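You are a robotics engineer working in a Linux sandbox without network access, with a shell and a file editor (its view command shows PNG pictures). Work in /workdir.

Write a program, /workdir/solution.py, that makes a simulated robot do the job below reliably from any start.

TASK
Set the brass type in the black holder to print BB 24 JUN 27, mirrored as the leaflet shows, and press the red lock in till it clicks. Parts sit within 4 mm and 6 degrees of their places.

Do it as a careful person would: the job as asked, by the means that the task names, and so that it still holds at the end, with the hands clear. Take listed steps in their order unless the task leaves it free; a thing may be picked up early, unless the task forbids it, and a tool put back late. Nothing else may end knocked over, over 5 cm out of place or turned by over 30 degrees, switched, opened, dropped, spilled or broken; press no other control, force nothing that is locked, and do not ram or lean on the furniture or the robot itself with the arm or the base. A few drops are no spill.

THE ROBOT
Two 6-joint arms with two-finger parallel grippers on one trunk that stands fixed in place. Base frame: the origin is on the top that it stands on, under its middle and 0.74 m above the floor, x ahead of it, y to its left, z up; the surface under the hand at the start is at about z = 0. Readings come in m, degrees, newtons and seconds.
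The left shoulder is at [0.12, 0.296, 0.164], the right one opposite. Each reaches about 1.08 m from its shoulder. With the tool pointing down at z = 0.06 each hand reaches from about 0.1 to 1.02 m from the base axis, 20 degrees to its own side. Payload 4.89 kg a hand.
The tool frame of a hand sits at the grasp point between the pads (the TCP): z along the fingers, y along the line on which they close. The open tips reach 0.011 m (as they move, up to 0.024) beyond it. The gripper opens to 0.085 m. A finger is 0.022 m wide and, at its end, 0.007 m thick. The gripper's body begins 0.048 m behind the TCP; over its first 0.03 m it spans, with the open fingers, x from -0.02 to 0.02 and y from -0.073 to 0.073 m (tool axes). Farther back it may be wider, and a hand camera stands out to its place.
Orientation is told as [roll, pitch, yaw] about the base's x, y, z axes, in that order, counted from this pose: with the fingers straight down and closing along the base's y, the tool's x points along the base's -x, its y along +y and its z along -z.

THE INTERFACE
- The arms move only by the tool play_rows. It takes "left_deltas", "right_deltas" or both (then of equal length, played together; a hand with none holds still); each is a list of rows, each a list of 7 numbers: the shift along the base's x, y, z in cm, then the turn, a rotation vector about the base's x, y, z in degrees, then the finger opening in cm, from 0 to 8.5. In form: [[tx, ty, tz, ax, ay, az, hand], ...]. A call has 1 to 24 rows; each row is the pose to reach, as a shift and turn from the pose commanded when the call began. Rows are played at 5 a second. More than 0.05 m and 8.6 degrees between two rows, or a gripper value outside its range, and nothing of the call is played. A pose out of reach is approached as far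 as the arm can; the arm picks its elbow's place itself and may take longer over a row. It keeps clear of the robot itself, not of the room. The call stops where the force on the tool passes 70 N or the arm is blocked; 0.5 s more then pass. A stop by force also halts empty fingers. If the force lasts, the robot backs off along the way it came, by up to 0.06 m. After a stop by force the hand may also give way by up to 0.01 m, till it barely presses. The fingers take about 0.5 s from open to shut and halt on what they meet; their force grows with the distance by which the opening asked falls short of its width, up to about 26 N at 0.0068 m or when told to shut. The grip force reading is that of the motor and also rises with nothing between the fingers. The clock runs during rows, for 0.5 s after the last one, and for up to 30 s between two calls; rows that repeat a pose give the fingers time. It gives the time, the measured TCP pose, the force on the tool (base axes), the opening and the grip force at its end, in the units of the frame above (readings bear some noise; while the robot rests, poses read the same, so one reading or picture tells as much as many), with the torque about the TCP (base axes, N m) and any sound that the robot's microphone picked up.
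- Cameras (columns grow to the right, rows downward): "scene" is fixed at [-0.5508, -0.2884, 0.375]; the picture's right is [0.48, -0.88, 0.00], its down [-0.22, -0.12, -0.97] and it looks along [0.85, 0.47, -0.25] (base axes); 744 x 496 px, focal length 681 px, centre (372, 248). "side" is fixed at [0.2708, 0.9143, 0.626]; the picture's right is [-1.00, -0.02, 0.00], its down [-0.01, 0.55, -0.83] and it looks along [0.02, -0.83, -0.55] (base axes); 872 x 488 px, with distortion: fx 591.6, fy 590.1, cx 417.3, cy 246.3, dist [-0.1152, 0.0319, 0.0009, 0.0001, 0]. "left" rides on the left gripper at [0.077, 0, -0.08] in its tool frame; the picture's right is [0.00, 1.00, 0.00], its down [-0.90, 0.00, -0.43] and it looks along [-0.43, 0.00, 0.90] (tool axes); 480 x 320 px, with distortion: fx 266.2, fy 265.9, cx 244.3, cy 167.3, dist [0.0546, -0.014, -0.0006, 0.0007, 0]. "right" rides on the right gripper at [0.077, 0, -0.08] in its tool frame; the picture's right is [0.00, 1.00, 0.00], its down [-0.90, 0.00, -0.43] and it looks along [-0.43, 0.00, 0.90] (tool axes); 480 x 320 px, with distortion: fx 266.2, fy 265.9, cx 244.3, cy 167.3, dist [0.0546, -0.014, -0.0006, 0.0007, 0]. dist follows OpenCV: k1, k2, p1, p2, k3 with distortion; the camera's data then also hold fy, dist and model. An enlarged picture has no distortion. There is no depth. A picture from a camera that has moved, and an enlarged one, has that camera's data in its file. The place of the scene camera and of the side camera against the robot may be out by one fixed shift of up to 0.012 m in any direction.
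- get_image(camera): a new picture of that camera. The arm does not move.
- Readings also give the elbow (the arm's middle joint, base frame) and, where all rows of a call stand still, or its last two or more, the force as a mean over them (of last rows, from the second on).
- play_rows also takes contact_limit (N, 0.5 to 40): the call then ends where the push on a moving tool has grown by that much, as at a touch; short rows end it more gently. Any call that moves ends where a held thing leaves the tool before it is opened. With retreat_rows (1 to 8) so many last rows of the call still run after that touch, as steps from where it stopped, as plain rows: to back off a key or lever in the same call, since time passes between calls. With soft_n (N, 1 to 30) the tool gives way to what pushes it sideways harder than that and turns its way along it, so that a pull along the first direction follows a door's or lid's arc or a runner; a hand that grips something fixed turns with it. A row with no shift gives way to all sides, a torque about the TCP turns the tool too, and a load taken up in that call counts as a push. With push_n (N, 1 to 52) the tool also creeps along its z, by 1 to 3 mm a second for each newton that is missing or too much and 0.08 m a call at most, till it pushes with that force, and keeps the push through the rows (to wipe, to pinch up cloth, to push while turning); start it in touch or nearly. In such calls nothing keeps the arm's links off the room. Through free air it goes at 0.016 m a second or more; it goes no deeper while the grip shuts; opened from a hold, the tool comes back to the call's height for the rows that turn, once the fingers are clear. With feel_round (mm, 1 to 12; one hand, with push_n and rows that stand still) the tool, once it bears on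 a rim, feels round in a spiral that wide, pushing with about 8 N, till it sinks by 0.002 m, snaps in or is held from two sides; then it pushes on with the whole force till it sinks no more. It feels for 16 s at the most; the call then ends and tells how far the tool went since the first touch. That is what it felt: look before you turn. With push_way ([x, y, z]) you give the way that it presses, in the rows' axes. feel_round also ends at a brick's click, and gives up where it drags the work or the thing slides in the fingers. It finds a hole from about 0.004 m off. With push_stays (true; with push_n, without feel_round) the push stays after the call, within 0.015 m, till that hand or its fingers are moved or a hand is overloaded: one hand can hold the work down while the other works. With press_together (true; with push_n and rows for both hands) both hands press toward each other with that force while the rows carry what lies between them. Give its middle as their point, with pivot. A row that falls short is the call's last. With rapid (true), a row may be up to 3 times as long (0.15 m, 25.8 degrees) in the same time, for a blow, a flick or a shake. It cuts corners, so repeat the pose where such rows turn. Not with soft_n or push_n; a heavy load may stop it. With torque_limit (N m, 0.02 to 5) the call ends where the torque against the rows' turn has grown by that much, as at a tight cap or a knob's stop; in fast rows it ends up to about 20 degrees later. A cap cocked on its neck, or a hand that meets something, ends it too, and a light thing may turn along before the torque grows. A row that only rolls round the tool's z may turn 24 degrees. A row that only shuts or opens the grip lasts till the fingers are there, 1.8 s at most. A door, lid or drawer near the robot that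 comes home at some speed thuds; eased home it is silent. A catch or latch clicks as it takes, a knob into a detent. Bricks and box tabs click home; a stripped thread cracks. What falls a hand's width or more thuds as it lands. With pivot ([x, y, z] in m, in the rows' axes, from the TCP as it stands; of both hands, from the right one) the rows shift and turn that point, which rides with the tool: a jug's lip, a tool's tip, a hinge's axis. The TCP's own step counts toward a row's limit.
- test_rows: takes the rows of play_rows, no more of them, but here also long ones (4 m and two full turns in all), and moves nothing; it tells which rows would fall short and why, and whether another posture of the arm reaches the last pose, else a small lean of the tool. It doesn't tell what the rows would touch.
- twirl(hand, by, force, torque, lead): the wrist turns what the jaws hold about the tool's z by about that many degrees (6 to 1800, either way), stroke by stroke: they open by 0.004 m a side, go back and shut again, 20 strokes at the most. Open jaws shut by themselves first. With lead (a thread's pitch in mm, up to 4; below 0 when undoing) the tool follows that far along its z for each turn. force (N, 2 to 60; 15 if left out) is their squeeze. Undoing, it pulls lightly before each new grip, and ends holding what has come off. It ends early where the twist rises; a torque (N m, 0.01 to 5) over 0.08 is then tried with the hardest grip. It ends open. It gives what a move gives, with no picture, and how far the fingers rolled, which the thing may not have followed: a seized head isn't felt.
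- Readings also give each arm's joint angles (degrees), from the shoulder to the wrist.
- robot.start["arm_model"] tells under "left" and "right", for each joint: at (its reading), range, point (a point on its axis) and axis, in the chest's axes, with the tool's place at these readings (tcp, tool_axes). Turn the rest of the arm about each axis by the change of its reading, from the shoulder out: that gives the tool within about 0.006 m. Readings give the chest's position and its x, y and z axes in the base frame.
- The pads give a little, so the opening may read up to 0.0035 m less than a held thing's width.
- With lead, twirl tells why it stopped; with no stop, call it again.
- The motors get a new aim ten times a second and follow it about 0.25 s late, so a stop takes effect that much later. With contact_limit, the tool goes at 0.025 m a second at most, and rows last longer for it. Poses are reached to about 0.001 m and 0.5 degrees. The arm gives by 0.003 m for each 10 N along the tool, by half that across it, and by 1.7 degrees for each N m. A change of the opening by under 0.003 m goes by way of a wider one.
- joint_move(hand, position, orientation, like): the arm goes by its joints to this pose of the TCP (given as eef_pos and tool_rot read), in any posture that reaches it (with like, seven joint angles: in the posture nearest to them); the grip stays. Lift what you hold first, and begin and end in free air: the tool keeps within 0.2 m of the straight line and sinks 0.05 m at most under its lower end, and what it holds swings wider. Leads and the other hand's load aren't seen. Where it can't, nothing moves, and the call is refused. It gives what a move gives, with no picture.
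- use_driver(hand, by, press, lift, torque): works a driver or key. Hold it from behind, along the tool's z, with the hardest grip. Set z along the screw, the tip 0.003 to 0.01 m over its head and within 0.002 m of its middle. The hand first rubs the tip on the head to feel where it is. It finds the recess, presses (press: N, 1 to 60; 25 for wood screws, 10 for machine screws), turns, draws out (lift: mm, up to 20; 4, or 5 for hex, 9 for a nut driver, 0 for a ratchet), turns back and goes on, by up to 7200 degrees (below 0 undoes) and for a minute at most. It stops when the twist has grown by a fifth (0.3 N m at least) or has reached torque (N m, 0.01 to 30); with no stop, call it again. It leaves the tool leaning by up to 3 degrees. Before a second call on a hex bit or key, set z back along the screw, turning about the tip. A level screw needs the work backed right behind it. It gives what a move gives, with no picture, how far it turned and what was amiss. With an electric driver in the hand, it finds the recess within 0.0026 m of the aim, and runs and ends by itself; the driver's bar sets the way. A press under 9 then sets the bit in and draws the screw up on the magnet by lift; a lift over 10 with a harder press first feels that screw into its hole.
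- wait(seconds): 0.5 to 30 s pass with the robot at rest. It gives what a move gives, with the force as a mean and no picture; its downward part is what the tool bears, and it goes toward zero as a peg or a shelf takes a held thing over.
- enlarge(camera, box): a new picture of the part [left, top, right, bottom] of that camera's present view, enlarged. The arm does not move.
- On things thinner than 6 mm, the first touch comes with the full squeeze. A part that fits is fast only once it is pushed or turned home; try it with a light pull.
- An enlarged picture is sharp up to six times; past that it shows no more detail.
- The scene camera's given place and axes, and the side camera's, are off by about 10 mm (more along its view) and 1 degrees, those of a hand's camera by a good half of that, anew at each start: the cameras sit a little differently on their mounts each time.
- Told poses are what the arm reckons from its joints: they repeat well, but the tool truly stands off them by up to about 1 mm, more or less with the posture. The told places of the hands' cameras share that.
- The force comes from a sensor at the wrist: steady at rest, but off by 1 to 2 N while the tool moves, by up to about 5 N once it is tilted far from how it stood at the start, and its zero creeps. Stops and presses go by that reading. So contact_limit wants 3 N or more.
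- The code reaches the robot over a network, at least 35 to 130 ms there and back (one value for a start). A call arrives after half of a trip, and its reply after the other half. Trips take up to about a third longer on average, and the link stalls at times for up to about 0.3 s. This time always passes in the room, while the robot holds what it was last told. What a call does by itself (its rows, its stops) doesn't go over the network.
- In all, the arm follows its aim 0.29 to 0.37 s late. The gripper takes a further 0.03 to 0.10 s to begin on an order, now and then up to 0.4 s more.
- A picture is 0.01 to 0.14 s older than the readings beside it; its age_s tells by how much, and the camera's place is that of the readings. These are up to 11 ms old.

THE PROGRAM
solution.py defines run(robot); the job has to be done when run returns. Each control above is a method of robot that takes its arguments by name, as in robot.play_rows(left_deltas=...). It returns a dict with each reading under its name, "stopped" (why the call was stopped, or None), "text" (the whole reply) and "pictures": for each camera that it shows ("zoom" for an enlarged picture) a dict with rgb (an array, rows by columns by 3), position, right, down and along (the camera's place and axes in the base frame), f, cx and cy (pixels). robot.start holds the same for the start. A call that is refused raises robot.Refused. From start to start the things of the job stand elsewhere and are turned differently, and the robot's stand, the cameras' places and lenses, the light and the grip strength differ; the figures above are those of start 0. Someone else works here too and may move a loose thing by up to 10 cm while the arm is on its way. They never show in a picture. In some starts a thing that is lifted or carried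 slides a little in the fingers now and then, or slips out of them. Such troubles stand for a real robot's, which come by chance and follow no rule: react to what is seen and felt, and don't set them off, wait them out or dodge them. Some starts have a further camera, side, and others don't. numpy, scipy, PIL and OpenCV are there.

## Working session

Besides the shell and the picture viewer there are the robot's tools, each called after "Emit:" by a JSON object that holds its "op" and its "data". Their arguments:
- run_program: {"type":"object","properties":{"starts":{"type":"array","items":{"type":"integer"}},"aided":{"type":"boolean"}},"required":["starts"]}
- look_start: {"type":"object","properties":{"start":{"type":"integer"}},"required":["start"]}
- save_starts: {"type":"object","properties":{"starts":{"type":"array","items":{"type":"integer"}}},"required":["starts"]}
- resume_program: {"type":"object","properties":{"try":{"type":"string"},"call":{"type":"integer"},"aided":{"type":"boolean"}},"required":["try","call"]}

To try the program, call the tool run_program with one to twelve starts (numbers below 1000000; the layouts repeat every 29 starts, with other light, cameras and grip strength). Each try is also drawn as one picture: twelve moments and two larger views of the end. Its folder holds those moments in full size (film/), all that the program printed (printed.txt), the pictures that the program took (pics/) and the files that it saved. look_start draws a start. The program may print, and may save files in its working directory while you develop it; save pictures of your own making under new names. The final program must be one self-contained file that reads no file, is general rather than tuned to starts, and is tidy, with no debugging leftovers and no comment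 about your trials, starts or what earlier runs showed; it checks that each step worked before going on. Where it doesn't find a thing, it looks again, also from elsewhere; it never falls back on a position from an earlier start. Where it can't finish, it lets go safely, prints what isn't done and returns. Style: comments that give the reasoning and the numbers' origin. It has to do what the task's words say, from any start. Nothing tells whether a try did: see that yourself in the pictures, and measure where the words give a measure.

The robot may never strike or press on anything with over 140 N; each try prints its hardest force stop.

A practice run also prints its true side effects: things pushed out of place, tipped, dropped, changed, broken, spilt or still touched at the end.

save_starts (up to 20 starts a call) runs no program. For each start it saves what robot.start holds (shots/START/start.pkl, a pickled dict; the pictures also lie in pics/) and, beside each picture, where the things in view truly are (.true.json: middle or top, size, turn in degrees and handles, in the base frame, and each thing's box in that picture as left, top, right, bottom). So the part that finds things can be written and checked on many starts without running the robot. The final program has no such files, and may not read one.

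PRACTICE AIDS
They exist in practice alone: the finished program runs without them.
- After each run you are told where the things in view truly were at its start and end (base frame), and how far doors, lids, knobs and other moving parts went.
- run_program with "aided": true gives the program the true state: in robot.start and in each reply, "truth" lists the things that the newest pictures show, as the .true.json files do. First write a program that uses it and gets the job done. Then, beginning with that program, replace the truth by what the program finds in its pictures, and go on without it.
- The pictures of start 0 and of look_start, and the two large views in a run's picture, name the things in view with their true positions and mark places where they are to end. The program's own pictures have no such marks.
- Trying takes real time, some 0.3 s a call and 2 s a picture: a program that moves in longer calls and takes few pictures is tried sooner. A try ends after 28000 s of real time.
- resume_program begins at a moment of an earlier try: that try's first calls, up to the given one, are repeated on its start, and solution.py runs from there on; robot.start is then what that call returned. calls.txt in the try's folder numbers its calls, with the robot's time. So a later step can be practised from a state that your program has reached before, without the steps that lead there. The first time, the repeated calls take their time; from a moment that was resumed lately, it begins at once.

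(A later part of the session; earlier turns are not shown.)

```bash
cd /workdir; cat src/3_find.py
```

```text
# ---------------------------------------------------------------------------------------
# Finding the things
# ---------------------------------------------------------------------------------------

@dataclass(eq=False)
class Part:
    kind: str
    pose: np.ndarray


def sketch(half, step, patches):
    """A template of rectangles, each given as middle x, y, width, height in mm and value."""
    points = grid(half, step) / MM
    template = np.zeros(points.shape[:2], np.float32)
    for x, y, width, height, value in patches:
        template[np.all(np.abs(points - [x, y]) <= [width / 2, height / 2], axis=2)] = value
    return cv2.GaussianBlur(template, (0, 0), 0.8)


def best_match(view, image, frames, reach, step, templates, allowed):
    """Slide each template over each frame's plane, with its middle on allowed pixels.

    Gives the best normalised correlation, that template's name and its pose.
    """
    best = (0.0, None, None)
    span = np.full(2, round(reach / step))
    for frame in frames:
        gate = view.flatten(allowed, frame, span * step, step)
        for name, template in templates.items():
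            half = span + np.array(template.shape[::-1]) // 2
            patch = view.flatten(image, frame, half * step, step)
            scores = cv2.matchTemplate(patch, template, cv2.TM_CCOEFF_NORMED)
            _, score, _, at = cv2.minMaxLoc(scores * gate)
            if score > best[0]:
                shift = (at - span) * step
                best = (score, name, frame @ pose_of((*shift, 0)))
    return best


def find_holder(view, near=None):
    """The empty holder's pose as this view shows it, or None."""
    step, height = 2 * MM, (RIM + PLATE_TOP) / 2
    # The block's length seems to vary: its end walls show, and the camera may be 15 mm off.
    templates = {scale: sketch((0.116, 0.038), step, [(0, 0, *2 * BLOCK / MM * [scale, 1], -1)])
                 for scale in (0.94, 1, 1.05, 1.1)}
    if near is None:
        middle, reach = view.ground(view.camera.size * [0.5, 0.35], height), 0.3
        frames = [level(*middle, yaw) for yaw in np.arange(0, 180, 5) * DEG]
    else:
        frames, reach = [level(*near[:2, 3], height, yaw_of(near))], 0.04
    # In logarithms a brown tray is not taken for black. What is off the picture counts as grey.
    light = np.log(view.light + 20)
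    score, _, found = best_match(view, light - np.median(light), frames, reach, step, templates,
                                 1 - view.fingers())
    if score < 0.6:
        return None
    spread = [0.015, 0.015, 0.015, 0.02, 0.02, 0.05]
    guesses = [pose_of(view.sight(found[:3, 3]) * nearer) @ raised(found, -height)
               for nearer in np.array([-16, -8, 0, 8, 16]) * MM]
    block, _ = max((fit(view, guess, block_edges, spread, [6 * MM, 4 * MM, 2 * MM], view.fingers())
                    for guess in guesses), key=lambda result: result[1])
    # The block is the same both ways round; the wrong way, only 0.6 of the edges fit.
    fits = [fit(view, block @ level(0, 0, 0, turn), holder_edges, spread,
                [2 * MM, 1.5 * MM, MM], view.fingers()) for turn in (0, np.pi)]
    pose, agreement = max(fits, key=lambda result: result[1])
    whole = view.shows(apply(pose, outline([-BLOCK, BLOCK], RIM)))
    return pose if whole and agreement > (0.6 if near is None else 0.8) else None


def calibrate(views, sightings):
    """Find the camera's error on its mount, and the holder, from several views of it.

    Gives the holder's pose and the share of its edges that agree in the worst view.
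    """
    camera, first = views[0].camera, level(*sightings[0][:2, 3], 0, yaw_of(sightings[0]))
    # Twice the told errors of a mount; the holder lies flat on the table.
    spread = [0.012] * 3 + [1.2 * DEG] * 3 + [0.02, 0.02, 0.3 * MM, 0.002, 0.002, 0.05]
    poses, step = sightings, None
    for reach in (MM, 1.5 * MM, MM):
        matches = [Matches(view, pose, holder_edges, reach, view.fingers())
                   for view, pose in zip(views, poses)]

        def misfit(s):
            return np.concatenate([m.misfit(nudged(first, s[6:]), nudged(m.view.told, s[:6]))
                                   for m in matches])

        # At first whole views miss by centimetres, and must not be taken for stray edges.
        for tolerance in np.array([30, 3, 1, 0.3] if step is None else [0.3]) * MM:
            step = solve(misfit, spread, tolerance, step)
        camera.error = step[:6]
        poses = [nudged(first, step[6:])] * len(views)
    holder = level(*poses[0][:2, 3], 0, yaw_of(poses[0]))
    return holder, min(np.sum(np.abs(m.misfit(poses[0])) < MM) / m.sought for m in matches)


def leaflet_print(step):
    """How dark the leaflet's numbers and drawings are, in mm from the sheet's middle."""
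    patches = [(-35, 140, 330, 20, 0.4),                                      # the title
               (-160, 58, 68, 24, 1), (80, -74, 68, 24, 1), (160, -80, 72, 28, 1)]   # holders
    for number in range(8):
        x, y = number % 5 * 80 - 160, 133 * (number < 5) - 150
        patches.append((x - 32, y + 132, 13, 22, 1))                          # the step's number
        if number:
            patches += [(x, y + 48, 78, 40, 0.6), (x, y + 72, 16, 26, 1.2),   # its drawing
                        (x + 25, y + 132, 15, 22, 1.2)]                       # its part
    return sketch((0.21, 0.15), step, patches)


def find_leaflet(views):
    """The leaflet's pose: the plane on which the views look most like its print. Or None."""
    step = 4 * MM

    def detail(image, size):
        return cv2.GaussianBlur(image, (0, 0), size / 6) - cv2.GaussianBlur(image, (0, 0), size)

    template = detail(leaflet_print(step), 4)
    # Brass, red and black are all dark in blue.
    images = [np.clip(detail(-np.log(view.colour[..., 2] + 20), 9), -0.5, 0.5)
              * (1 - cv2.dilate(view.fingers(), np.ones((15, 15)))) for view in views]

    def sheet(x, y, yaw, half_width):
        plane = level(x, y, 0, yaw) @ pose_of(turn=(LEAFLET_SLOPE, 0, 0)) @ pose_of((0, 0.15, 0))
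        return sum(view.flatten(image, plane, (half_width, 0.15), step)
                   for view, image in zip(views, images))

    def likeness(place, half_width=0.21, method=cv2.TM_CCOEFF_NORMED):
        return cv2.matchTemplate(sheet(*place, half_width), template, method)[0]

    # It faces the robot, to within 40 degrees; the sideways shift comes out of the matching.
    places = list(product(np.arange(0.3, 0.7, 0.008), [0], np.arange(-130, -49, 4) * DEG))
    scores = np.array([likeness(place, 0.65, cv2.TM_CCORR) for place in places])
    index, column = np.unravel_index(scores.argmax(), scores.shape)
    x, y, yaw = places[index]
    shift = (column - scores.shape[1] // 2) * step
    rough = np.array([x + shift * np.cos(yaw), y + shift * np.sin(yaw), yaw])
    simplex = np.vstack([rough, rough + np.diag([0.004, 0.004, 0.03])])
    best = minimize(lambda place: -likeness(place)[0], rough, method="Nelder-Mead",
                    options={"initial_simplex": simplex, "xatol": 0.0005})
    return level(*best.x[:2], 0, best.x[2]) if -best.fun > 0.45 else None


def tint(view, kind):
    """A mask of what has this part's colour. The brown trays lie between red and brass in hue."""
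    red, green, blue = cv2.GaussianBlur(view.colour, (0, 0), 0.8).transpose(2, 0, 1)
    yellow, ruddy = green - blue, red - green
    if kind == LOCK:   # its sides mirror the table, and pale to a fifth of their redness
        mask = (ruddy > 0.15 * red + 5) & (yellow < 0.28 * ruddy)
    else:
        mask = (yellow > 0.11 * green + 6) & (yellow > 1.3 * ruddy) & (red > 0.9 * green)
    return mask.astype(np.uint8)


def bare_table(view):
    """A mask of what is light and grey."""
    light, colour = view.light, view.colour
    grey = np.abs(colour[..., 0] - colour[..., 2]) < 0.15 * light
    return (grey & (light > 0.5 * np.percentile(light, 75))).astype(np.uint8)


def widened(view, mask, margin):
    """The mask grown by about this much on the table."""
    pixels = margin * view.f / view.eye[2, 3]
    return (cv2.distanceTransform(1 - mask, cv2.DIST_L2, 3) <= max(pixels, 1)).astype(np.uint8)


def blobs(view, mask, least=100 * MM ** 2):
    """The mask's patches, largest first: each as its outline on the table and its own mask.

    The least area is under a quarter of the smallest face of a part.
    """
    rings = cv2.findContours(widened(view, mask, MM), cv2.RETR_EXTERNAL, cv2.CHAIN_APPROX_SIMPLE)[0]
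    found = []
    for ring in sorted(rings, key=cv2.contourArea, reverse=True):
        blob = paint(view.blank(), ring[:, 0])
        points = view.ground(cv2.convexHull(ring)[:, 0], 0.02)
        if np.count_nonzero(blob & mask) * view.pixel_size(points).mean() ** 2 >= least:
            found.append((points, blob))
    return found


GLYPH_LEVEL = pose_of((0, 0, 13 * MM - RELIEF / 2))   # in a slug: halfway up its strokes


def match_glyph(view, kinds, poses, reach, allowed):
    """The slug that fits best when slid about from these poses: its score, kind and pose."""
    step = 0.6 * MM
    templates = {kind: -cv2.GaussianBlur(draw_glyphs(kind, step, MM), (0, 0), 1) for kind in kinds}
    image = cv2.GaussianBlur(view.light, (0, 0), 0.4 * step / view.pixel_size(poses[0][:3, 3]))
    frames = [pose @ GLYPH_LEVEL for pose in poses]
    score, kind, frame = best_match(view, image, frames, reach, step, templates, allowed)
    return score, kind, kind and frame @ inverse(GLYPH_LEVEL)


def ribs(view, pose):
    """How much the lock's top repeats itself, as its four ribs do at 6 mm: 1 at the most."""
    step = 0.1 * MM
    top = view.flatten(np.log(view.colour[..., 0] + 10), pose @ pose_of((0, 0, SIZE[LOCK][2] / 2)),
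                       (6 * MM, 12 * MM), step)
    profile = ndimage.gaussian_laplace(np.median(top, axis=1), 2.5)   # brings out thin lines
    periods = np.corrcoef(profile[:-1].reshape(4, -1)[:, 8:-8])
    return np.nan_to_num(periods[np.triu_indices(4, 1)].mean())


def fit_part(view, kind, guess, spread, hidden, bench):
    """Refine a part's pose. Gives it and the share of its edges in sight that agree."""
    def model(eye):
        edges = part_edges(kind, eye)
        return edges[bench.in_sight(view, guess, edges[:, :3])]

    return fit(view, guess, model, spread, [2 * MM, 1.4 * MM, 0.8 * MM, 0.6 * MM], hidden)


def lying(pose):
    """The spread of a part that lies still: it may shift, but turn only about the vertical."""
    return np.r_[[4 * MM] * 3, 0.3 * DEG + 5 * DEG * pose[2, :3] ** 2]


def fit_outlines(views, masks, kind, starts, tilt):
    """Fit a part's body to its patches of colour in some views, from each of these poses.

    Compares how far both reach in each of 24 directions. Gives misses and poses, best first.
    """
    directions = np.array([(np.cos(a), np.sin(a)) for a in np.arange(0, 360, 15) * DEG]).T
    shape = np.vstack(body(kind))
    extents = [(np.argwhere(mask)[:, ::-1] @ directions).max(axis=0) for mask in masks]
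    eyes, scales = [view.eye for view in views], [view.pixel_size(starts[0][:3, 3]) for view in views]

    def misfit(start, step):
        points = apply(nudged(start, step), shape)
        return np.concatenate([((view.project(points, eye) @ directions).max(axis=0) - extent) * scale
                               for view, eye, extent, scale in zip(views, eyes, extents, scales)])

    fits = []
    for start in starts:
        up, step = start[2, :3] ** 2, None
        spread = np.r_[0.02 * (1 - up) + (3 * MM + 0.05 * tilt) * up, tilt + 30 * DEG * up]
        for tolerance in (5 * MM, 0.6 * MM):
            step = solve(partial(misfit, start), spread, tolerance, step)
        # Something may hide a corner, but no colour may lie outside the body.
        miss = misfit(start, step)
        fits.append((np.where(miss > 0, np.minimum(miss, 2 * MM), -miss).mean(), nudged(start, step)))
    return sorted(fits, key=lambda result: result[0])


def patch_at(view, kind, spot, hidden):
    """The mask of the patch of this part's colour that lies at the spot, or None."""
    mask = tint(view, kind) & (1 - hidden)
    mask = cv2.morphologyEx(mask, cv2.MORPH_OPEN, np.ones((3, 3), np.uint8))   # without glints
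    near = [(np.linalg.norm((points.mean(axis=0) - spot)[:2]), blob & mask)
            for points, blob in blobs(view, mask)]
    distance, patch = min(near, key=lambda item: item[0], default=(np.inf, None))
    return patch if distance < 0.04 else None


def find_slugs(view, hidden, bench):
    """The upright slugs in an enlarged view."""
    found, mask = [], tint(view, SLUGS[0]) & (1 - hidden)
    while patches := blobs(view, mask):
        points, explained = patches[0]
        middle, reach = points.mean(axis=0), min(np.ptp(points, axis=0).max() / 2 + 0.01, 0.06)
        height = bench.floor(middle) + SIZE[SLUGS[0]][2] / 2
        poses = [level(*middle[:2], height, yaw) for yaw in np.arange(0, 360, 6) * DEG]
        score, kind, pose = match_glyph(view, SLUGS, poses, reach,
                                        widened(view, explained, 4 * MM) & (1 - hidden))
        if score > 0.72:   # the right glyph scores about 0.9, the likest wrong one up to 0.7
            pose, agreement = fit_part(view, kind, pose, lying(pose), hidden, bench)
            cover = widened(view, view.silhouette(pose, SIZE[kind]), 2 * MM)
            if agreement > 0.45 and (cover & explained & mask).any():
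                found.append(Part(kind, pose))
                explained = cover
        mask &= 1 - explained
    return found


def find_lock(view, spot, hidden, bench):
    """A list with the lock, if it stands upright at the spot."""
    patch = patch_at(view, LOCK, spot, hidden)
    if patch is None:
        return []
    height = bench.floor(spot) + SIZE[LOCK][2] / 2
    middle = view.ground(np.argwhere(patch).mean(axis=0)[::-1], height)
    starts = [level(*middle, yaw) for yaw in np.arange(0, 180, 30) * DEG]
    miss, pose = fit_outlines([view], [patch], LOCK, starts, 0.3 * DEG)[0]
    pose, agreement = fit_part(view, LOCK, pose, lying(pose), hidden, bench)
    dbg("  lock", round(miss / MM, 2), round(agreement, 2))  # DEV
    return [Part(LOCK, pose)] if miss < 1.5 * MM and agreement > 0.5 and ribs(view, pose) > 0.5 else []


def face_up(views, kind, poses):
    """Of these poses, the one at which the glyph shows; else the one that hides it best."""
    def facing(view, pose):
        return view.sight(pose[:3, 3]) @ pose[:3, 2]

    scores = [max((match_glyph(view, [kind], [pose], 2 * MM, 1 - view.blank())[0]
                   for view in views if facing(view, pose) > 0.35), default=0) for pose in poses]
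    dbg("  evidence", np.round(scores[:8], 2).tolist(), round(max(scores), 2))  # DEV
    if max(scores) > 0.55:
        return poses[np.argmax(scores)]
    return min(poses, key=lambda pose: max(facing(view, pose) for view in views))


def find_fallen(views, hidden, kind, spot):
    """A part that lies at the spot on any face, or leans, from views all round it.

    Gives by how much its outline misses and the part; or None.
    """
    seen = [(view, patch) for view, mask in zip(views, hidden)
            if (patch := patch_at(view, kind, spot, mask)) is not None]
    if len(seen) < 2:
        return None
    views, patches = zip(*seen)
    starts = [level(*spot, yaw) @ face for face in FACES[:3] for yaw in np.arange(0, 180, 45) * DEG]
    fits = fit_outlines(views, patches, kind, starts, 20 * DEG)
    dbg("  fallen", kind, len(views), [round(float(miss) / MM, 2) for miss, _ in fits[:5]])  # DEV
    # But for the lock's wedge, the outline is the same after a half turn about any axis.
    middle = pose_of((0, 0, 0 if kind == LOCK else -RELIEF / 2))
    flips = [middle @ pose_of(turn=turn) @ inverse(middle) for turn in np.pi * np.eye(4, 3)]
    poses = [pose @ flip for miss, pose in fits if miss < fits[0][0] + 0.3 * MM for flip in flips]
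    if kind == LOCK:
        fits = fit_outlines(views, patches, kind, poses, 20 * DEG)
        dbg("  fallen", kind, len(views), [round(float(miss) / MM, 2) for miss, _ in fits[:5]])  # DEV
    least, pose = fits[0]
    if least > 1.2 * MM:
        return None
    if kind != LOCK:
        pose = face_up(views, kind, poses)
    # What seems to lean by under 6 degrees lies flat.
    flat = level(*pose[:3, 3], yaw_of(pose @ inverse(resting_face(pose)))) @ resting_face(pose)
    return least, Part(kind, flat if between(flat, pose)[1] < 6 * DEG else pose)


def slide_onto_colour(view, kind, guess, reach):
    """The guess, shifted on its level to where it covers most of its colour; and that share."""
    span = int(reach / view.pixel_size(guess[:3, 3]))
    shape = view.silhouette(guess, SIZE[kind]).astype(np.float32)
    covered = cv2.matchTemplate(np.pad(tint(view, kind), span).astype(np.float32), shape, cv2.TM_CCORR)
    _, most, _, at = cv2.minMaxLoc(covered)
    middle = view.ground(view.project(guess[:3, 3]) + at - span, guess[2, 3])
    return pose_of(middle - guess[:3, 3]) @ guess, most / max(shape.sum(), 1)


def refind(view, kind, guess, spread, reach, bench):
    """A part's pose near the guess, or None where the view doesn't show it there."""
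    REC.note("refind", kind, guess, spread, reach, snapshot(bench))  # DEV
    if kind != LOCK and is_upright(guess):
        poses = [guess @ level(0, 0, 0, turn * spread[5]) for turn in (0, -1, 1)]
        score, found, pose = match_glyph(view, SLUGS, poses, reach, 1 - view.blank())
    else:
        (pose, score), found = slide_onto_colour(view, kind, guess, reach), kind
    if score < 0.6 or found != kind:
        dbg("  refind", kind, "score", round(score, 2), found)  # DEV
        return None
    pose, agreement = fit_part(view, kind, pose, spread, view.blank(), bench)
    dbg("  refind", kind, round(score, 2), round(agreement, 2), fmt(inverse(guess) @ pose))  # DEV
    return pose if agreement > 0.5 else None
```

```bash
cd /workdir; cat src/4_arm.py src/5_bench.py
```

```text
# ---------------------------------------------------------------------------------------
# An arm
# ---------------------------------------------------------------------------------------

ROW_SHIFT, ROW_TURN = 0.04, 8 * DEG     # a little under the most that one row may do
ROWS_A_CALL = 20                        # keeps the turn of a call under half a round
CARRY = 0.095                           # TCP height: a held part clears the set slugs by 1 cm
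HIGH = 0.34                             # TCP height: the fingers clear the leaflet by 5 cm
WIDE = 0.085                            # fully open, the fingers hide least of the picture
DOWN = np.diag([-1.0, 1.0, -1.0, 1.0])  # the tool's axes at roll, pitch and yaw zero
WRIST, WRIST_OFFSET = 0.242, 0.134      # arm model: behind the TCP, beside the arm's plane


class Trouble(Exception):
    """A step did not work and may be tried again; the text says what was seen or felt."""


class Lost(Exception):
    """The job cannot go on."""


def tool_at(position, yaw=0.0, pitch=0.0, roll=0.0):
    turn = Rotation.from_euler("xyz", [roll, pitch, yaw]).as_rotvec()
    return pose_of(position, turn) @ DOWN


@lru_cache(None)
def hand_balls(opening):
    """The hand in tool axes: points on the fingers, then the camera, palm and wrist."""
    points = [np.linspace(left, right, 5) for finger in finger_sections(opening)
              for pair in pairwise(finger) for section in np.linspace(*pair, 3)
              for left, right in (section[[0, 2]], section[[1, 3]])]
    balls = [(0.082, 0, -0.088, 0.027), (0.05, 0, -0.1, 0.015), (0, 0, -WRIST, 0.062)]
    balls += [(0, 0, z, 0.044) for z in (-0.11, -0.14, -0.17, -0.2)]
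    return np.vstack([np.pad(np.vstack(points), [(0, 0), (0, 1)]), balls])


class Arm:
    """One arm with its gripper and its camera."""

    def __init__(self, robot, name):
        self.robot, self.name, self.reading = robot, name, robot.start
        self.side = 1 if name == "left" else -1
        self.foot = np.array(robot.start["arm_model"][name]["point"][0][:2])
        self.parking = tool_at((0.38, self.side * 0.56, HIGH + 0.02))   # leaves the other all the table
        self.camera = Camera(robot.start["pictures"][name], self.pose)
        # Rows count from the commanded pose. Joint friction leaves the measured pose some
        # 0.3 mm off it, so the commanded one is kept here.
        self.aim, self.grip = self.pose, WIDE
        self.load = None      # what the hand holds: a Part with its pose in tool axes
        self.holder = None    # the holder's pose; the two arms differ on it by a millimetre or two
        self.heard_click = False

    @property
    def pose(self):
        roll, pitch, yaw = np.array(self.reading[self.name + "_tool_rot"]) * DEG
        return tool_at(self.reading[self.name + "_eef_pos"], yaw, pitch, roll)

    @property
    def opening(self):
        return round(self.reading[self.name + "_opening"], 3)

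    @property  # DEV
    def force(self):  # DEV
        return np.array(self.reading[self.name + "_wrist_force"])  # DEV
  # DEV
    def heading(self, pose):
        """The yaw at which the last joint would stand in the middle of its range."""
        x, y = apply(pose, (0, 0, -WRIST))[:2] - self.foot
        return np.arctan2(y, x) + self.side * np.arcsin(min(WRIST_OFFSET / np.hypot(x, y), 1))

    def coordinates(self, pose):
        """Position, yaw, pitch and roll, with the yaw counted as the last joint winds."""
        roll, pitch, yaw = Rotation.from_matrix((pose @ DOWN)[:3, :3]).as_euler("xyz")
        heading = self.heading(pose)
        return np.array([*pose[:3, 3], heading + wrap(yaw - heading), pitch, roll])

    def path(self, way, shift=ROW_SHIFT, turn=ROW_TURN):
        """Poses in even steps along a way, without its first one."""
        poses = []
        for a, b in pairwise(map(self.coordinates, way)):
            turned = np.hypot(b[3] - a[3], b[4] - a[4]) + abs(b[5] - a[5])
            count = int(np.ceil(max(np.linalg.norm((b - a)[:3]) / shift, turned / turn)))
            poses += [tool_at(c[:3], *c[3:]) for c in np.linspace(a, b, count + 1)[1:]]
        return poses or [way[-1]]

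    def hull(self, pose, opening):
        """Balls, as rows of x, y, z and radius, that take in the hand and the wrist."""
        heading = self.heading(pose)
        across = np.array([-np.sin(heading), np.cos(heading), 0])
        back = np.cross(across, pose[:3, 2])
        knuckle = apply(pose, (0, 0, -WRIST)) + 0.1 * back / np.linalg.norm(back)
        hand = hand_balls(opening)
        return np.vstack([np.column_stack([apply(pose, hand[:, :3]), hand[:, 3]]),
                          [*knuckle, 0.06], [*(knuckle + self.side * 0.127 * across), 0.06]])

    def rows(self, poses):
        rows, last = [], np.zeros(3)
        for pose in poses:
            # Past half a round, the turn has to be told the long way.
            short = turn_of(pose @ inverse(self.aim))
            long = short * (1 - 2 * np.pi / max(np.linalg.norm(short), 1e-9))
            last = min(short, long, key=lambda turn: np.linalg.norm(turn - last))
            rows.append([*(pose - self.aim)[:3, 3] * 100, *last / DEG, self.grip * 100])
        return {self.name + "_deltas": np.array(rows).tolist()}

    def reaches(self, way):
        """Whether the arm can follow this way from where it is without meeting the robot."""
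        poses = self.path([self.aim, *way], shift=0.5, turn=50 * DEG)
        if any(abs(self.coordinates(pose)[3] - self.heading(pose)) > 168 * DEG for pose in way):
            return False   # the last joint ends at 175 degrees
        try:
            return "every row is in reach" in self.robot.test_rows(**self.rows(poses))["text"]
        except self.robot.Refused:
            return False

    def play(self, poses, **options):
        """Pass through these poses, a row each. Says whether the last one was reached."""
        for first in range(0, len(poses), ROWS_A_CALL):
            batch = poses[first:first + ROWS_A_CALL]
            self.reading = self.robot.play_rows(**self.rows(batch), **options)
            self.heard_click |= bool(re.search(r"heard.*(snap|click)", self.reading["text"]))
            stopped = bool(self.reading["stopped"])
            way, self.aim = (batch[-1] - self.aim)[:3, 3], batch[-1].copy()
            if stopped and way.any():   # the commanded pose is then as far along as the tool got
                self.aim[:3, 3] += way * (way @ (self.pose - self.aim)[:3, 3]) / (way @ way)
            shift, turn = between(self.aim, self.pose)
            astray = shift > 2 * MM or turn > 1.5 * DEG
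            # A tenth of each small miss is taken over, so that the kept pose cannot drift.
            off = inverse(self.aim) @ self.pose
            self.aim = self.pose if astray else nudged(self.aim, 0.1 * np.r_[off[:3, 3], turn_of(off)])
            if self.load and self.opening < 10 * MM:
                kind, self.load = self.load.kind, None
                raise Trouble(f"{kind} slipped out of the fingers")
            if stopped or astray:
                return False
        return True

    def move(self, *way):
        """Follow a way through free air; more gently with a part in the hand."""
        shift = 0.025 if self.load else ROW_SHIFT
        if self.play(self.path([self.aim, *way], shift)):
            return
        # After a press, the first move ends off by as much as the arm had given way.
        near = not self.reading["stopped"] and between(self.aim, way[-1])[0] < 0.02
        if not (near and self.play(self.path([self.aim, way[-1]], shift))):
            raise Trouble(f"the {self.name} arm stopped short ({self.reading['stopped']})")

    def feel(self, goal, shift, force=4.0):
        """Move to the goal unless something is touched. Says whether the goal was reached."""
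        return self.play(self.path([self.aim, goal], shift), contact_limit=force)

        if opening != self.grip:
            self.grip = opening
            self.play([self.aim] * 4)   # the fingers may take 0.4 s to begin and 0.5 s to move

    def look(self, points=None):
        """A picture of all that the camera sees, or enlarged round these points."""
        camera, size = self.camera, self.camera.size
        middle, zoom = size / 2, 1.0
        if points is not None:
            seen = apply(inverse(nudged(self.pose @ camera.mount, camera.error)), points)
            pixels = seen[:, :2] / np.maximum(seen[:, 2:], 0.01) * camera.f + camera.centre
            low, high = np.clip([pixels.min(axis=0), pixels.max(axis=0)], 0, size)
            middle = (low + high) / 2
            zoom = np.clip(np.min(size / np.maximum(high - low, 1)), 1, 6)
        corner = np.clip(middle - size / zoom / 2, 0, size - size / zoom)
        box = [*corner, *np.minimum(corner + size / zoom, size)]
        picture = self.robot.enlarge(camera=self.name, box=list(map(float, box)))["pictures"]["zoom"]
        if points is None:
            camera.learn_colour_cast(picture["rgb"])
        return View(picture, camera, self.opening)


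# ---------------------------------------------------------------------------------------
# What is known of the table, and ways over it
# ---------------------------------------------------------------------------------------

# The robot's camera mast with its foot and bracket. The robot's own checks leave the
# hand cameras out, so it is kept clear of here.
MAST = [(pose_of((0, 0, 0.043)), (0.092, 0.092, 0.086)),
        (pose_of((-0.026, 0, 0.095)), (0.19, 0.056, 0.022)),
        (pose_of((-0.06, 0, 0.45)), (0.16, 0.04, 0.7))]

# A map of the table before the robot: its middle, half sizes and cell size.
MAP = level(0.32, 0, 0, 0), (0.22, 0.36), 5 * MM


def above(tool, height=CARRY):
    return raised(tool, max(0, height - tool[2, 3]))


def same_place(a, b):
    """Whether two sightings are of one part: the middles of two are 16 mm apart or more."""
    return between(a, b)[0] < 12 * MM


def face_down(tool):
    """The most upright way to set a part down from this grip, leaning 50 degrees at most."""
    return next(face for face in FACES if (face @ tool)[2, 2] < -np.cos(51 * DEG))


def rolls_needed(face):
    """The quarter turns that stand a part up from this face."""
    return round(1 - face[2, 2])


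@dataclass
class Grip:
    tool: np.ndarray   # in the part's frame
    width: float
    lean: float
    regrips: int       # how often the part has to be put down before it can go into the pocket

    @property
    def opening(self):
        return round(self.width + 9 * MM, 3)   # parts may stand as little as 16 mm apart


def grips(part):
    """All the ways to take a part as it lies.

    Leaning grips reach parts near the robot. A part that is taken with a lean of 45
    degrees and put down with the opposite lean has been rolled onto its next face.
    """
    face = resting_face(part.pose)
    size = np.abs(face[:3, :3]) @ SIZE[part.kind]
    for lean, quarter in product(np.array([0, 15, -15, 30, -30, 45, -45, 60, -60]) * DEG, range(4)):
        length, width = size[quarter % 2], size[1 - quarter % 2]
        # The tips go 12.5 mm deep, which keeps them above the rims of the pocket and of the
        # trays. Their lower corner stays 3.5 mm off the ground, also after a roll.
        up = max(size[2] - 12.5 * MM, (3.5 + 11 * abs(np.sin(lean))) * MM) - size[2] / 2
        aside = max(length - 12.5 * MM, (3.5 + 11 * np.cos(lean)) * MM) - length / 2
        aside *= np.sign(lean) * (abs(lean) > 40 * DEG)
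        # The pocket needs a grip from straight above and across the 28 mm, in which the
        # 22 mm wide fingers do not overlap the part that was set before.
        plain = face is FACES[0] and lean == 0 and quarter % 2 == 0
        along = max(0, 11.5 * MM - size[0] / 2) * plain
        tool = (inverse(face) @ level(along, 0, up, quarter * 90 * DEG) @ tool_at((aside, 0, 0), 0, lean)
                @ pose_of((0, 0, -tip_reach(width))))
        yield Grip(tool, width, abs(lean), 0 if plain else 1 + rolls_needed(face_down(tool)))


class Bench:
    """The things on the table, as last seen."""

    def __init__(self):
        self.holder = self.leaflet = None
        self.loose, self.placed = [], []   # placed: the row so far
        self.bare = np.zeros(grid(*MAP[1:]).shape[:2], np.uint8)

    @property
    def parts(self):
        return self.loose + self.placed

    @property
    def missing(self):
        """The kinds of which the row needs more than are known."""
        known = [part.kind for part in self.parts]
        return [kind for kind in SIZE if known.count(kind) < ROW.count(kind)]

    def note(self, part):
        """Take in a sighting. It replaces what stood there, or the oldest of its kind."""
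        self.loose = [other for other in self.loose if not same_place(other.pose, part.pose)]
        self.loose.append(part)
        alike = [other for other in self.parts if other.kind == part.kind]
        if len(alike) > max(1, ROW.count(part.kind)):
            self.loose.remove(alike[0])

    def in_holder(self, point):
        """A point's place along the holder, or None if it is not over the black block."""
        local = apply(inverse(self.holder), point)
        return local[0] if np.all(np.abs(local[:2]) < BLOCK) else None

    def floor(self, point):
        """The level under a point: the pocket's floor, else between table and tray floor."""
        return TRAY_FLOOR / 2 if self.in_holder(point) is None else FLOOR

    def hidden(self, view, parts):
        """The pixels that the fingers, the leaflet or these parts take up."""
        width, depth, height = LEAFLET
        section = [(0, 0), (height / np.tan(LEAFLET_SLOPE), height), (depth, 0)]
        leaflet = [(x, y, z) for x in (-width / 2, width / 2) for y, z in section]
        mask = paint(view.fingers(), view.project(apply(self.leaflet, leaflet)))
        for part in parts:
            mask |= view.silhouette(part.pose, SIZE[part.kind] + 3 * MM)
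        return mask

    def explained(self, view, parts):
        """The hidden pixels and those of the holder's red marks."""
        mask = self.hidden(view, parts)
        for mark in MARKS:
            ring = outline(mark + [[-2 * MM], [2 * MM]], MARK_TOP)
            paint(mask, view.project(apply(self.holder, ring)))
        return mask

    def distances(self, points, parts):
        """How far each point is from the leaflet, the mast, the holder and these parts."""
        # The leaflet and the mast are known to some 4 mm, the rest to a millimetre.
        x, y, z = np.moveaxis(apply(inverse(self.leaflet), points), -1, 0)
        front = z * np.cos(LEAFLET_SLOPE) - y * np.sin(LEAFLET_SLOPE)
        leaflet = np.max([front, np.abs(x) - LEAFLET[0] / 2, y - LEAFLET[1], z - LEAFLET[2]], axis=0)
        gaps = [leaflet - 4 * MM] + [box_distance(points, *box) - 4 * MM for box in MAST]
        block = box_distance(points, self.holder, (*2 * BLOCK, 2 * MARK_TOP))
        pocket = box_distance(points, raised(self.holder, FLOOR + 0.1), (*2 * POCKET, 0.2))
        plate = self.holder @ pose_of((*PLATE.mean(axis=0), 0))
        gaps += [np.maximum(block, -pocket),
                 box_distance(points, plate, (*np.ptp(PLATE, axis=0), 2 * SCREWS[0, 2]))]
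        return np.min(gaps + [box_distance(points, part.pose, SIZE[part.kind]) for part in parts], axis=0)

    def in_sight(self, view, pose, points):
        """Which of these points on a part have nothing else in front of them."""
        others = [part for part in self.parts if not same_place(part.pose, pose)]
        ray = np.arange(3, 45, 2)[:, None] * MM * view.sight(pose[:3, 3])
        return self.distances(apply(pose, points)[:, None] + ray, others).min(axis=1) > 0

    def room(self, arm, way, opening, ignore=None, load=None):
        """The clearance of a hand along a way, with its load if that is given."""
        balls = []
        for pose in arm.path(way, shift=0.012):
            balls.append(arm.hull(pose, opening))
            if load is not None:
                balls.append(np.pad(apply(pose @ load.pose, corners(SIZE[load.kind])), [(0, 0), (0, 1)]))
        points, radii = np.vstack(balls)[:, :3], np.vstack(balls)[:, 3]
        others = [part for part in self.parts if part is not ignore]
        return np.min(np.minimum(self.distances(points, others), points[:, 2]) - radii)

    def route(self, arm, goal, then=()):
        """The lowest clear way to the goal, from which the arm can go on as told; or None.

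        It leads straight there, or turns the hand over the holder, where there is most room.
        """
        def room(way):
            return self.room(arm, way, arm.grip or arm.opening, load=arm.load)

        margin = min(2 * MM, room([above(arm.aim)]) - 0.2 * MM)   # a tight spot may be left
        if room([goal]) < margin:
            return None
        for height in (CARRY, 0.2, HIGH):
            up, down = above(arm.aim, height), above(goal, height)
            middle = [pose_of((*(self.holder - pose)[:2, 3], 0)) @ pose for pose in (up, down)]
            for way in ([up, down, goal], [up, *middle, down, goal], [up, middle[1], down, goal]):
                if room(way) > margin and arm.reaches([*way, *then]):
                    return way
        return None

    def free_spots(self, near):
        """Places on the bare table with room for a part and the fingers, the best first."""
        middle, half, step = MAP
        points = apply(middle, np.pad(grid(half, step), [(0, 0), (0, 0), (0, 1)]))[::4, ::4]
        bare = cv2.distanceTransform(np.pad(self.bare, 1), cv2.DIST_L2, 3)[1:-1, 1:-1] * step
        room = 0.034   # the longest slug needs 26 mm round its middle
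        spots = points[np.minimum(bare[::4, ::4], self.distances(points, self.parts)) > room]
        # Near the holder both arms reach straight down.
        return sorted(spots, key=lambda point: np.linalg.norm(point[:2] - self.holder[:2, 3])
                      + 0.3 * np.linalg.norm(point[:2] - near[:2, 3]))
```

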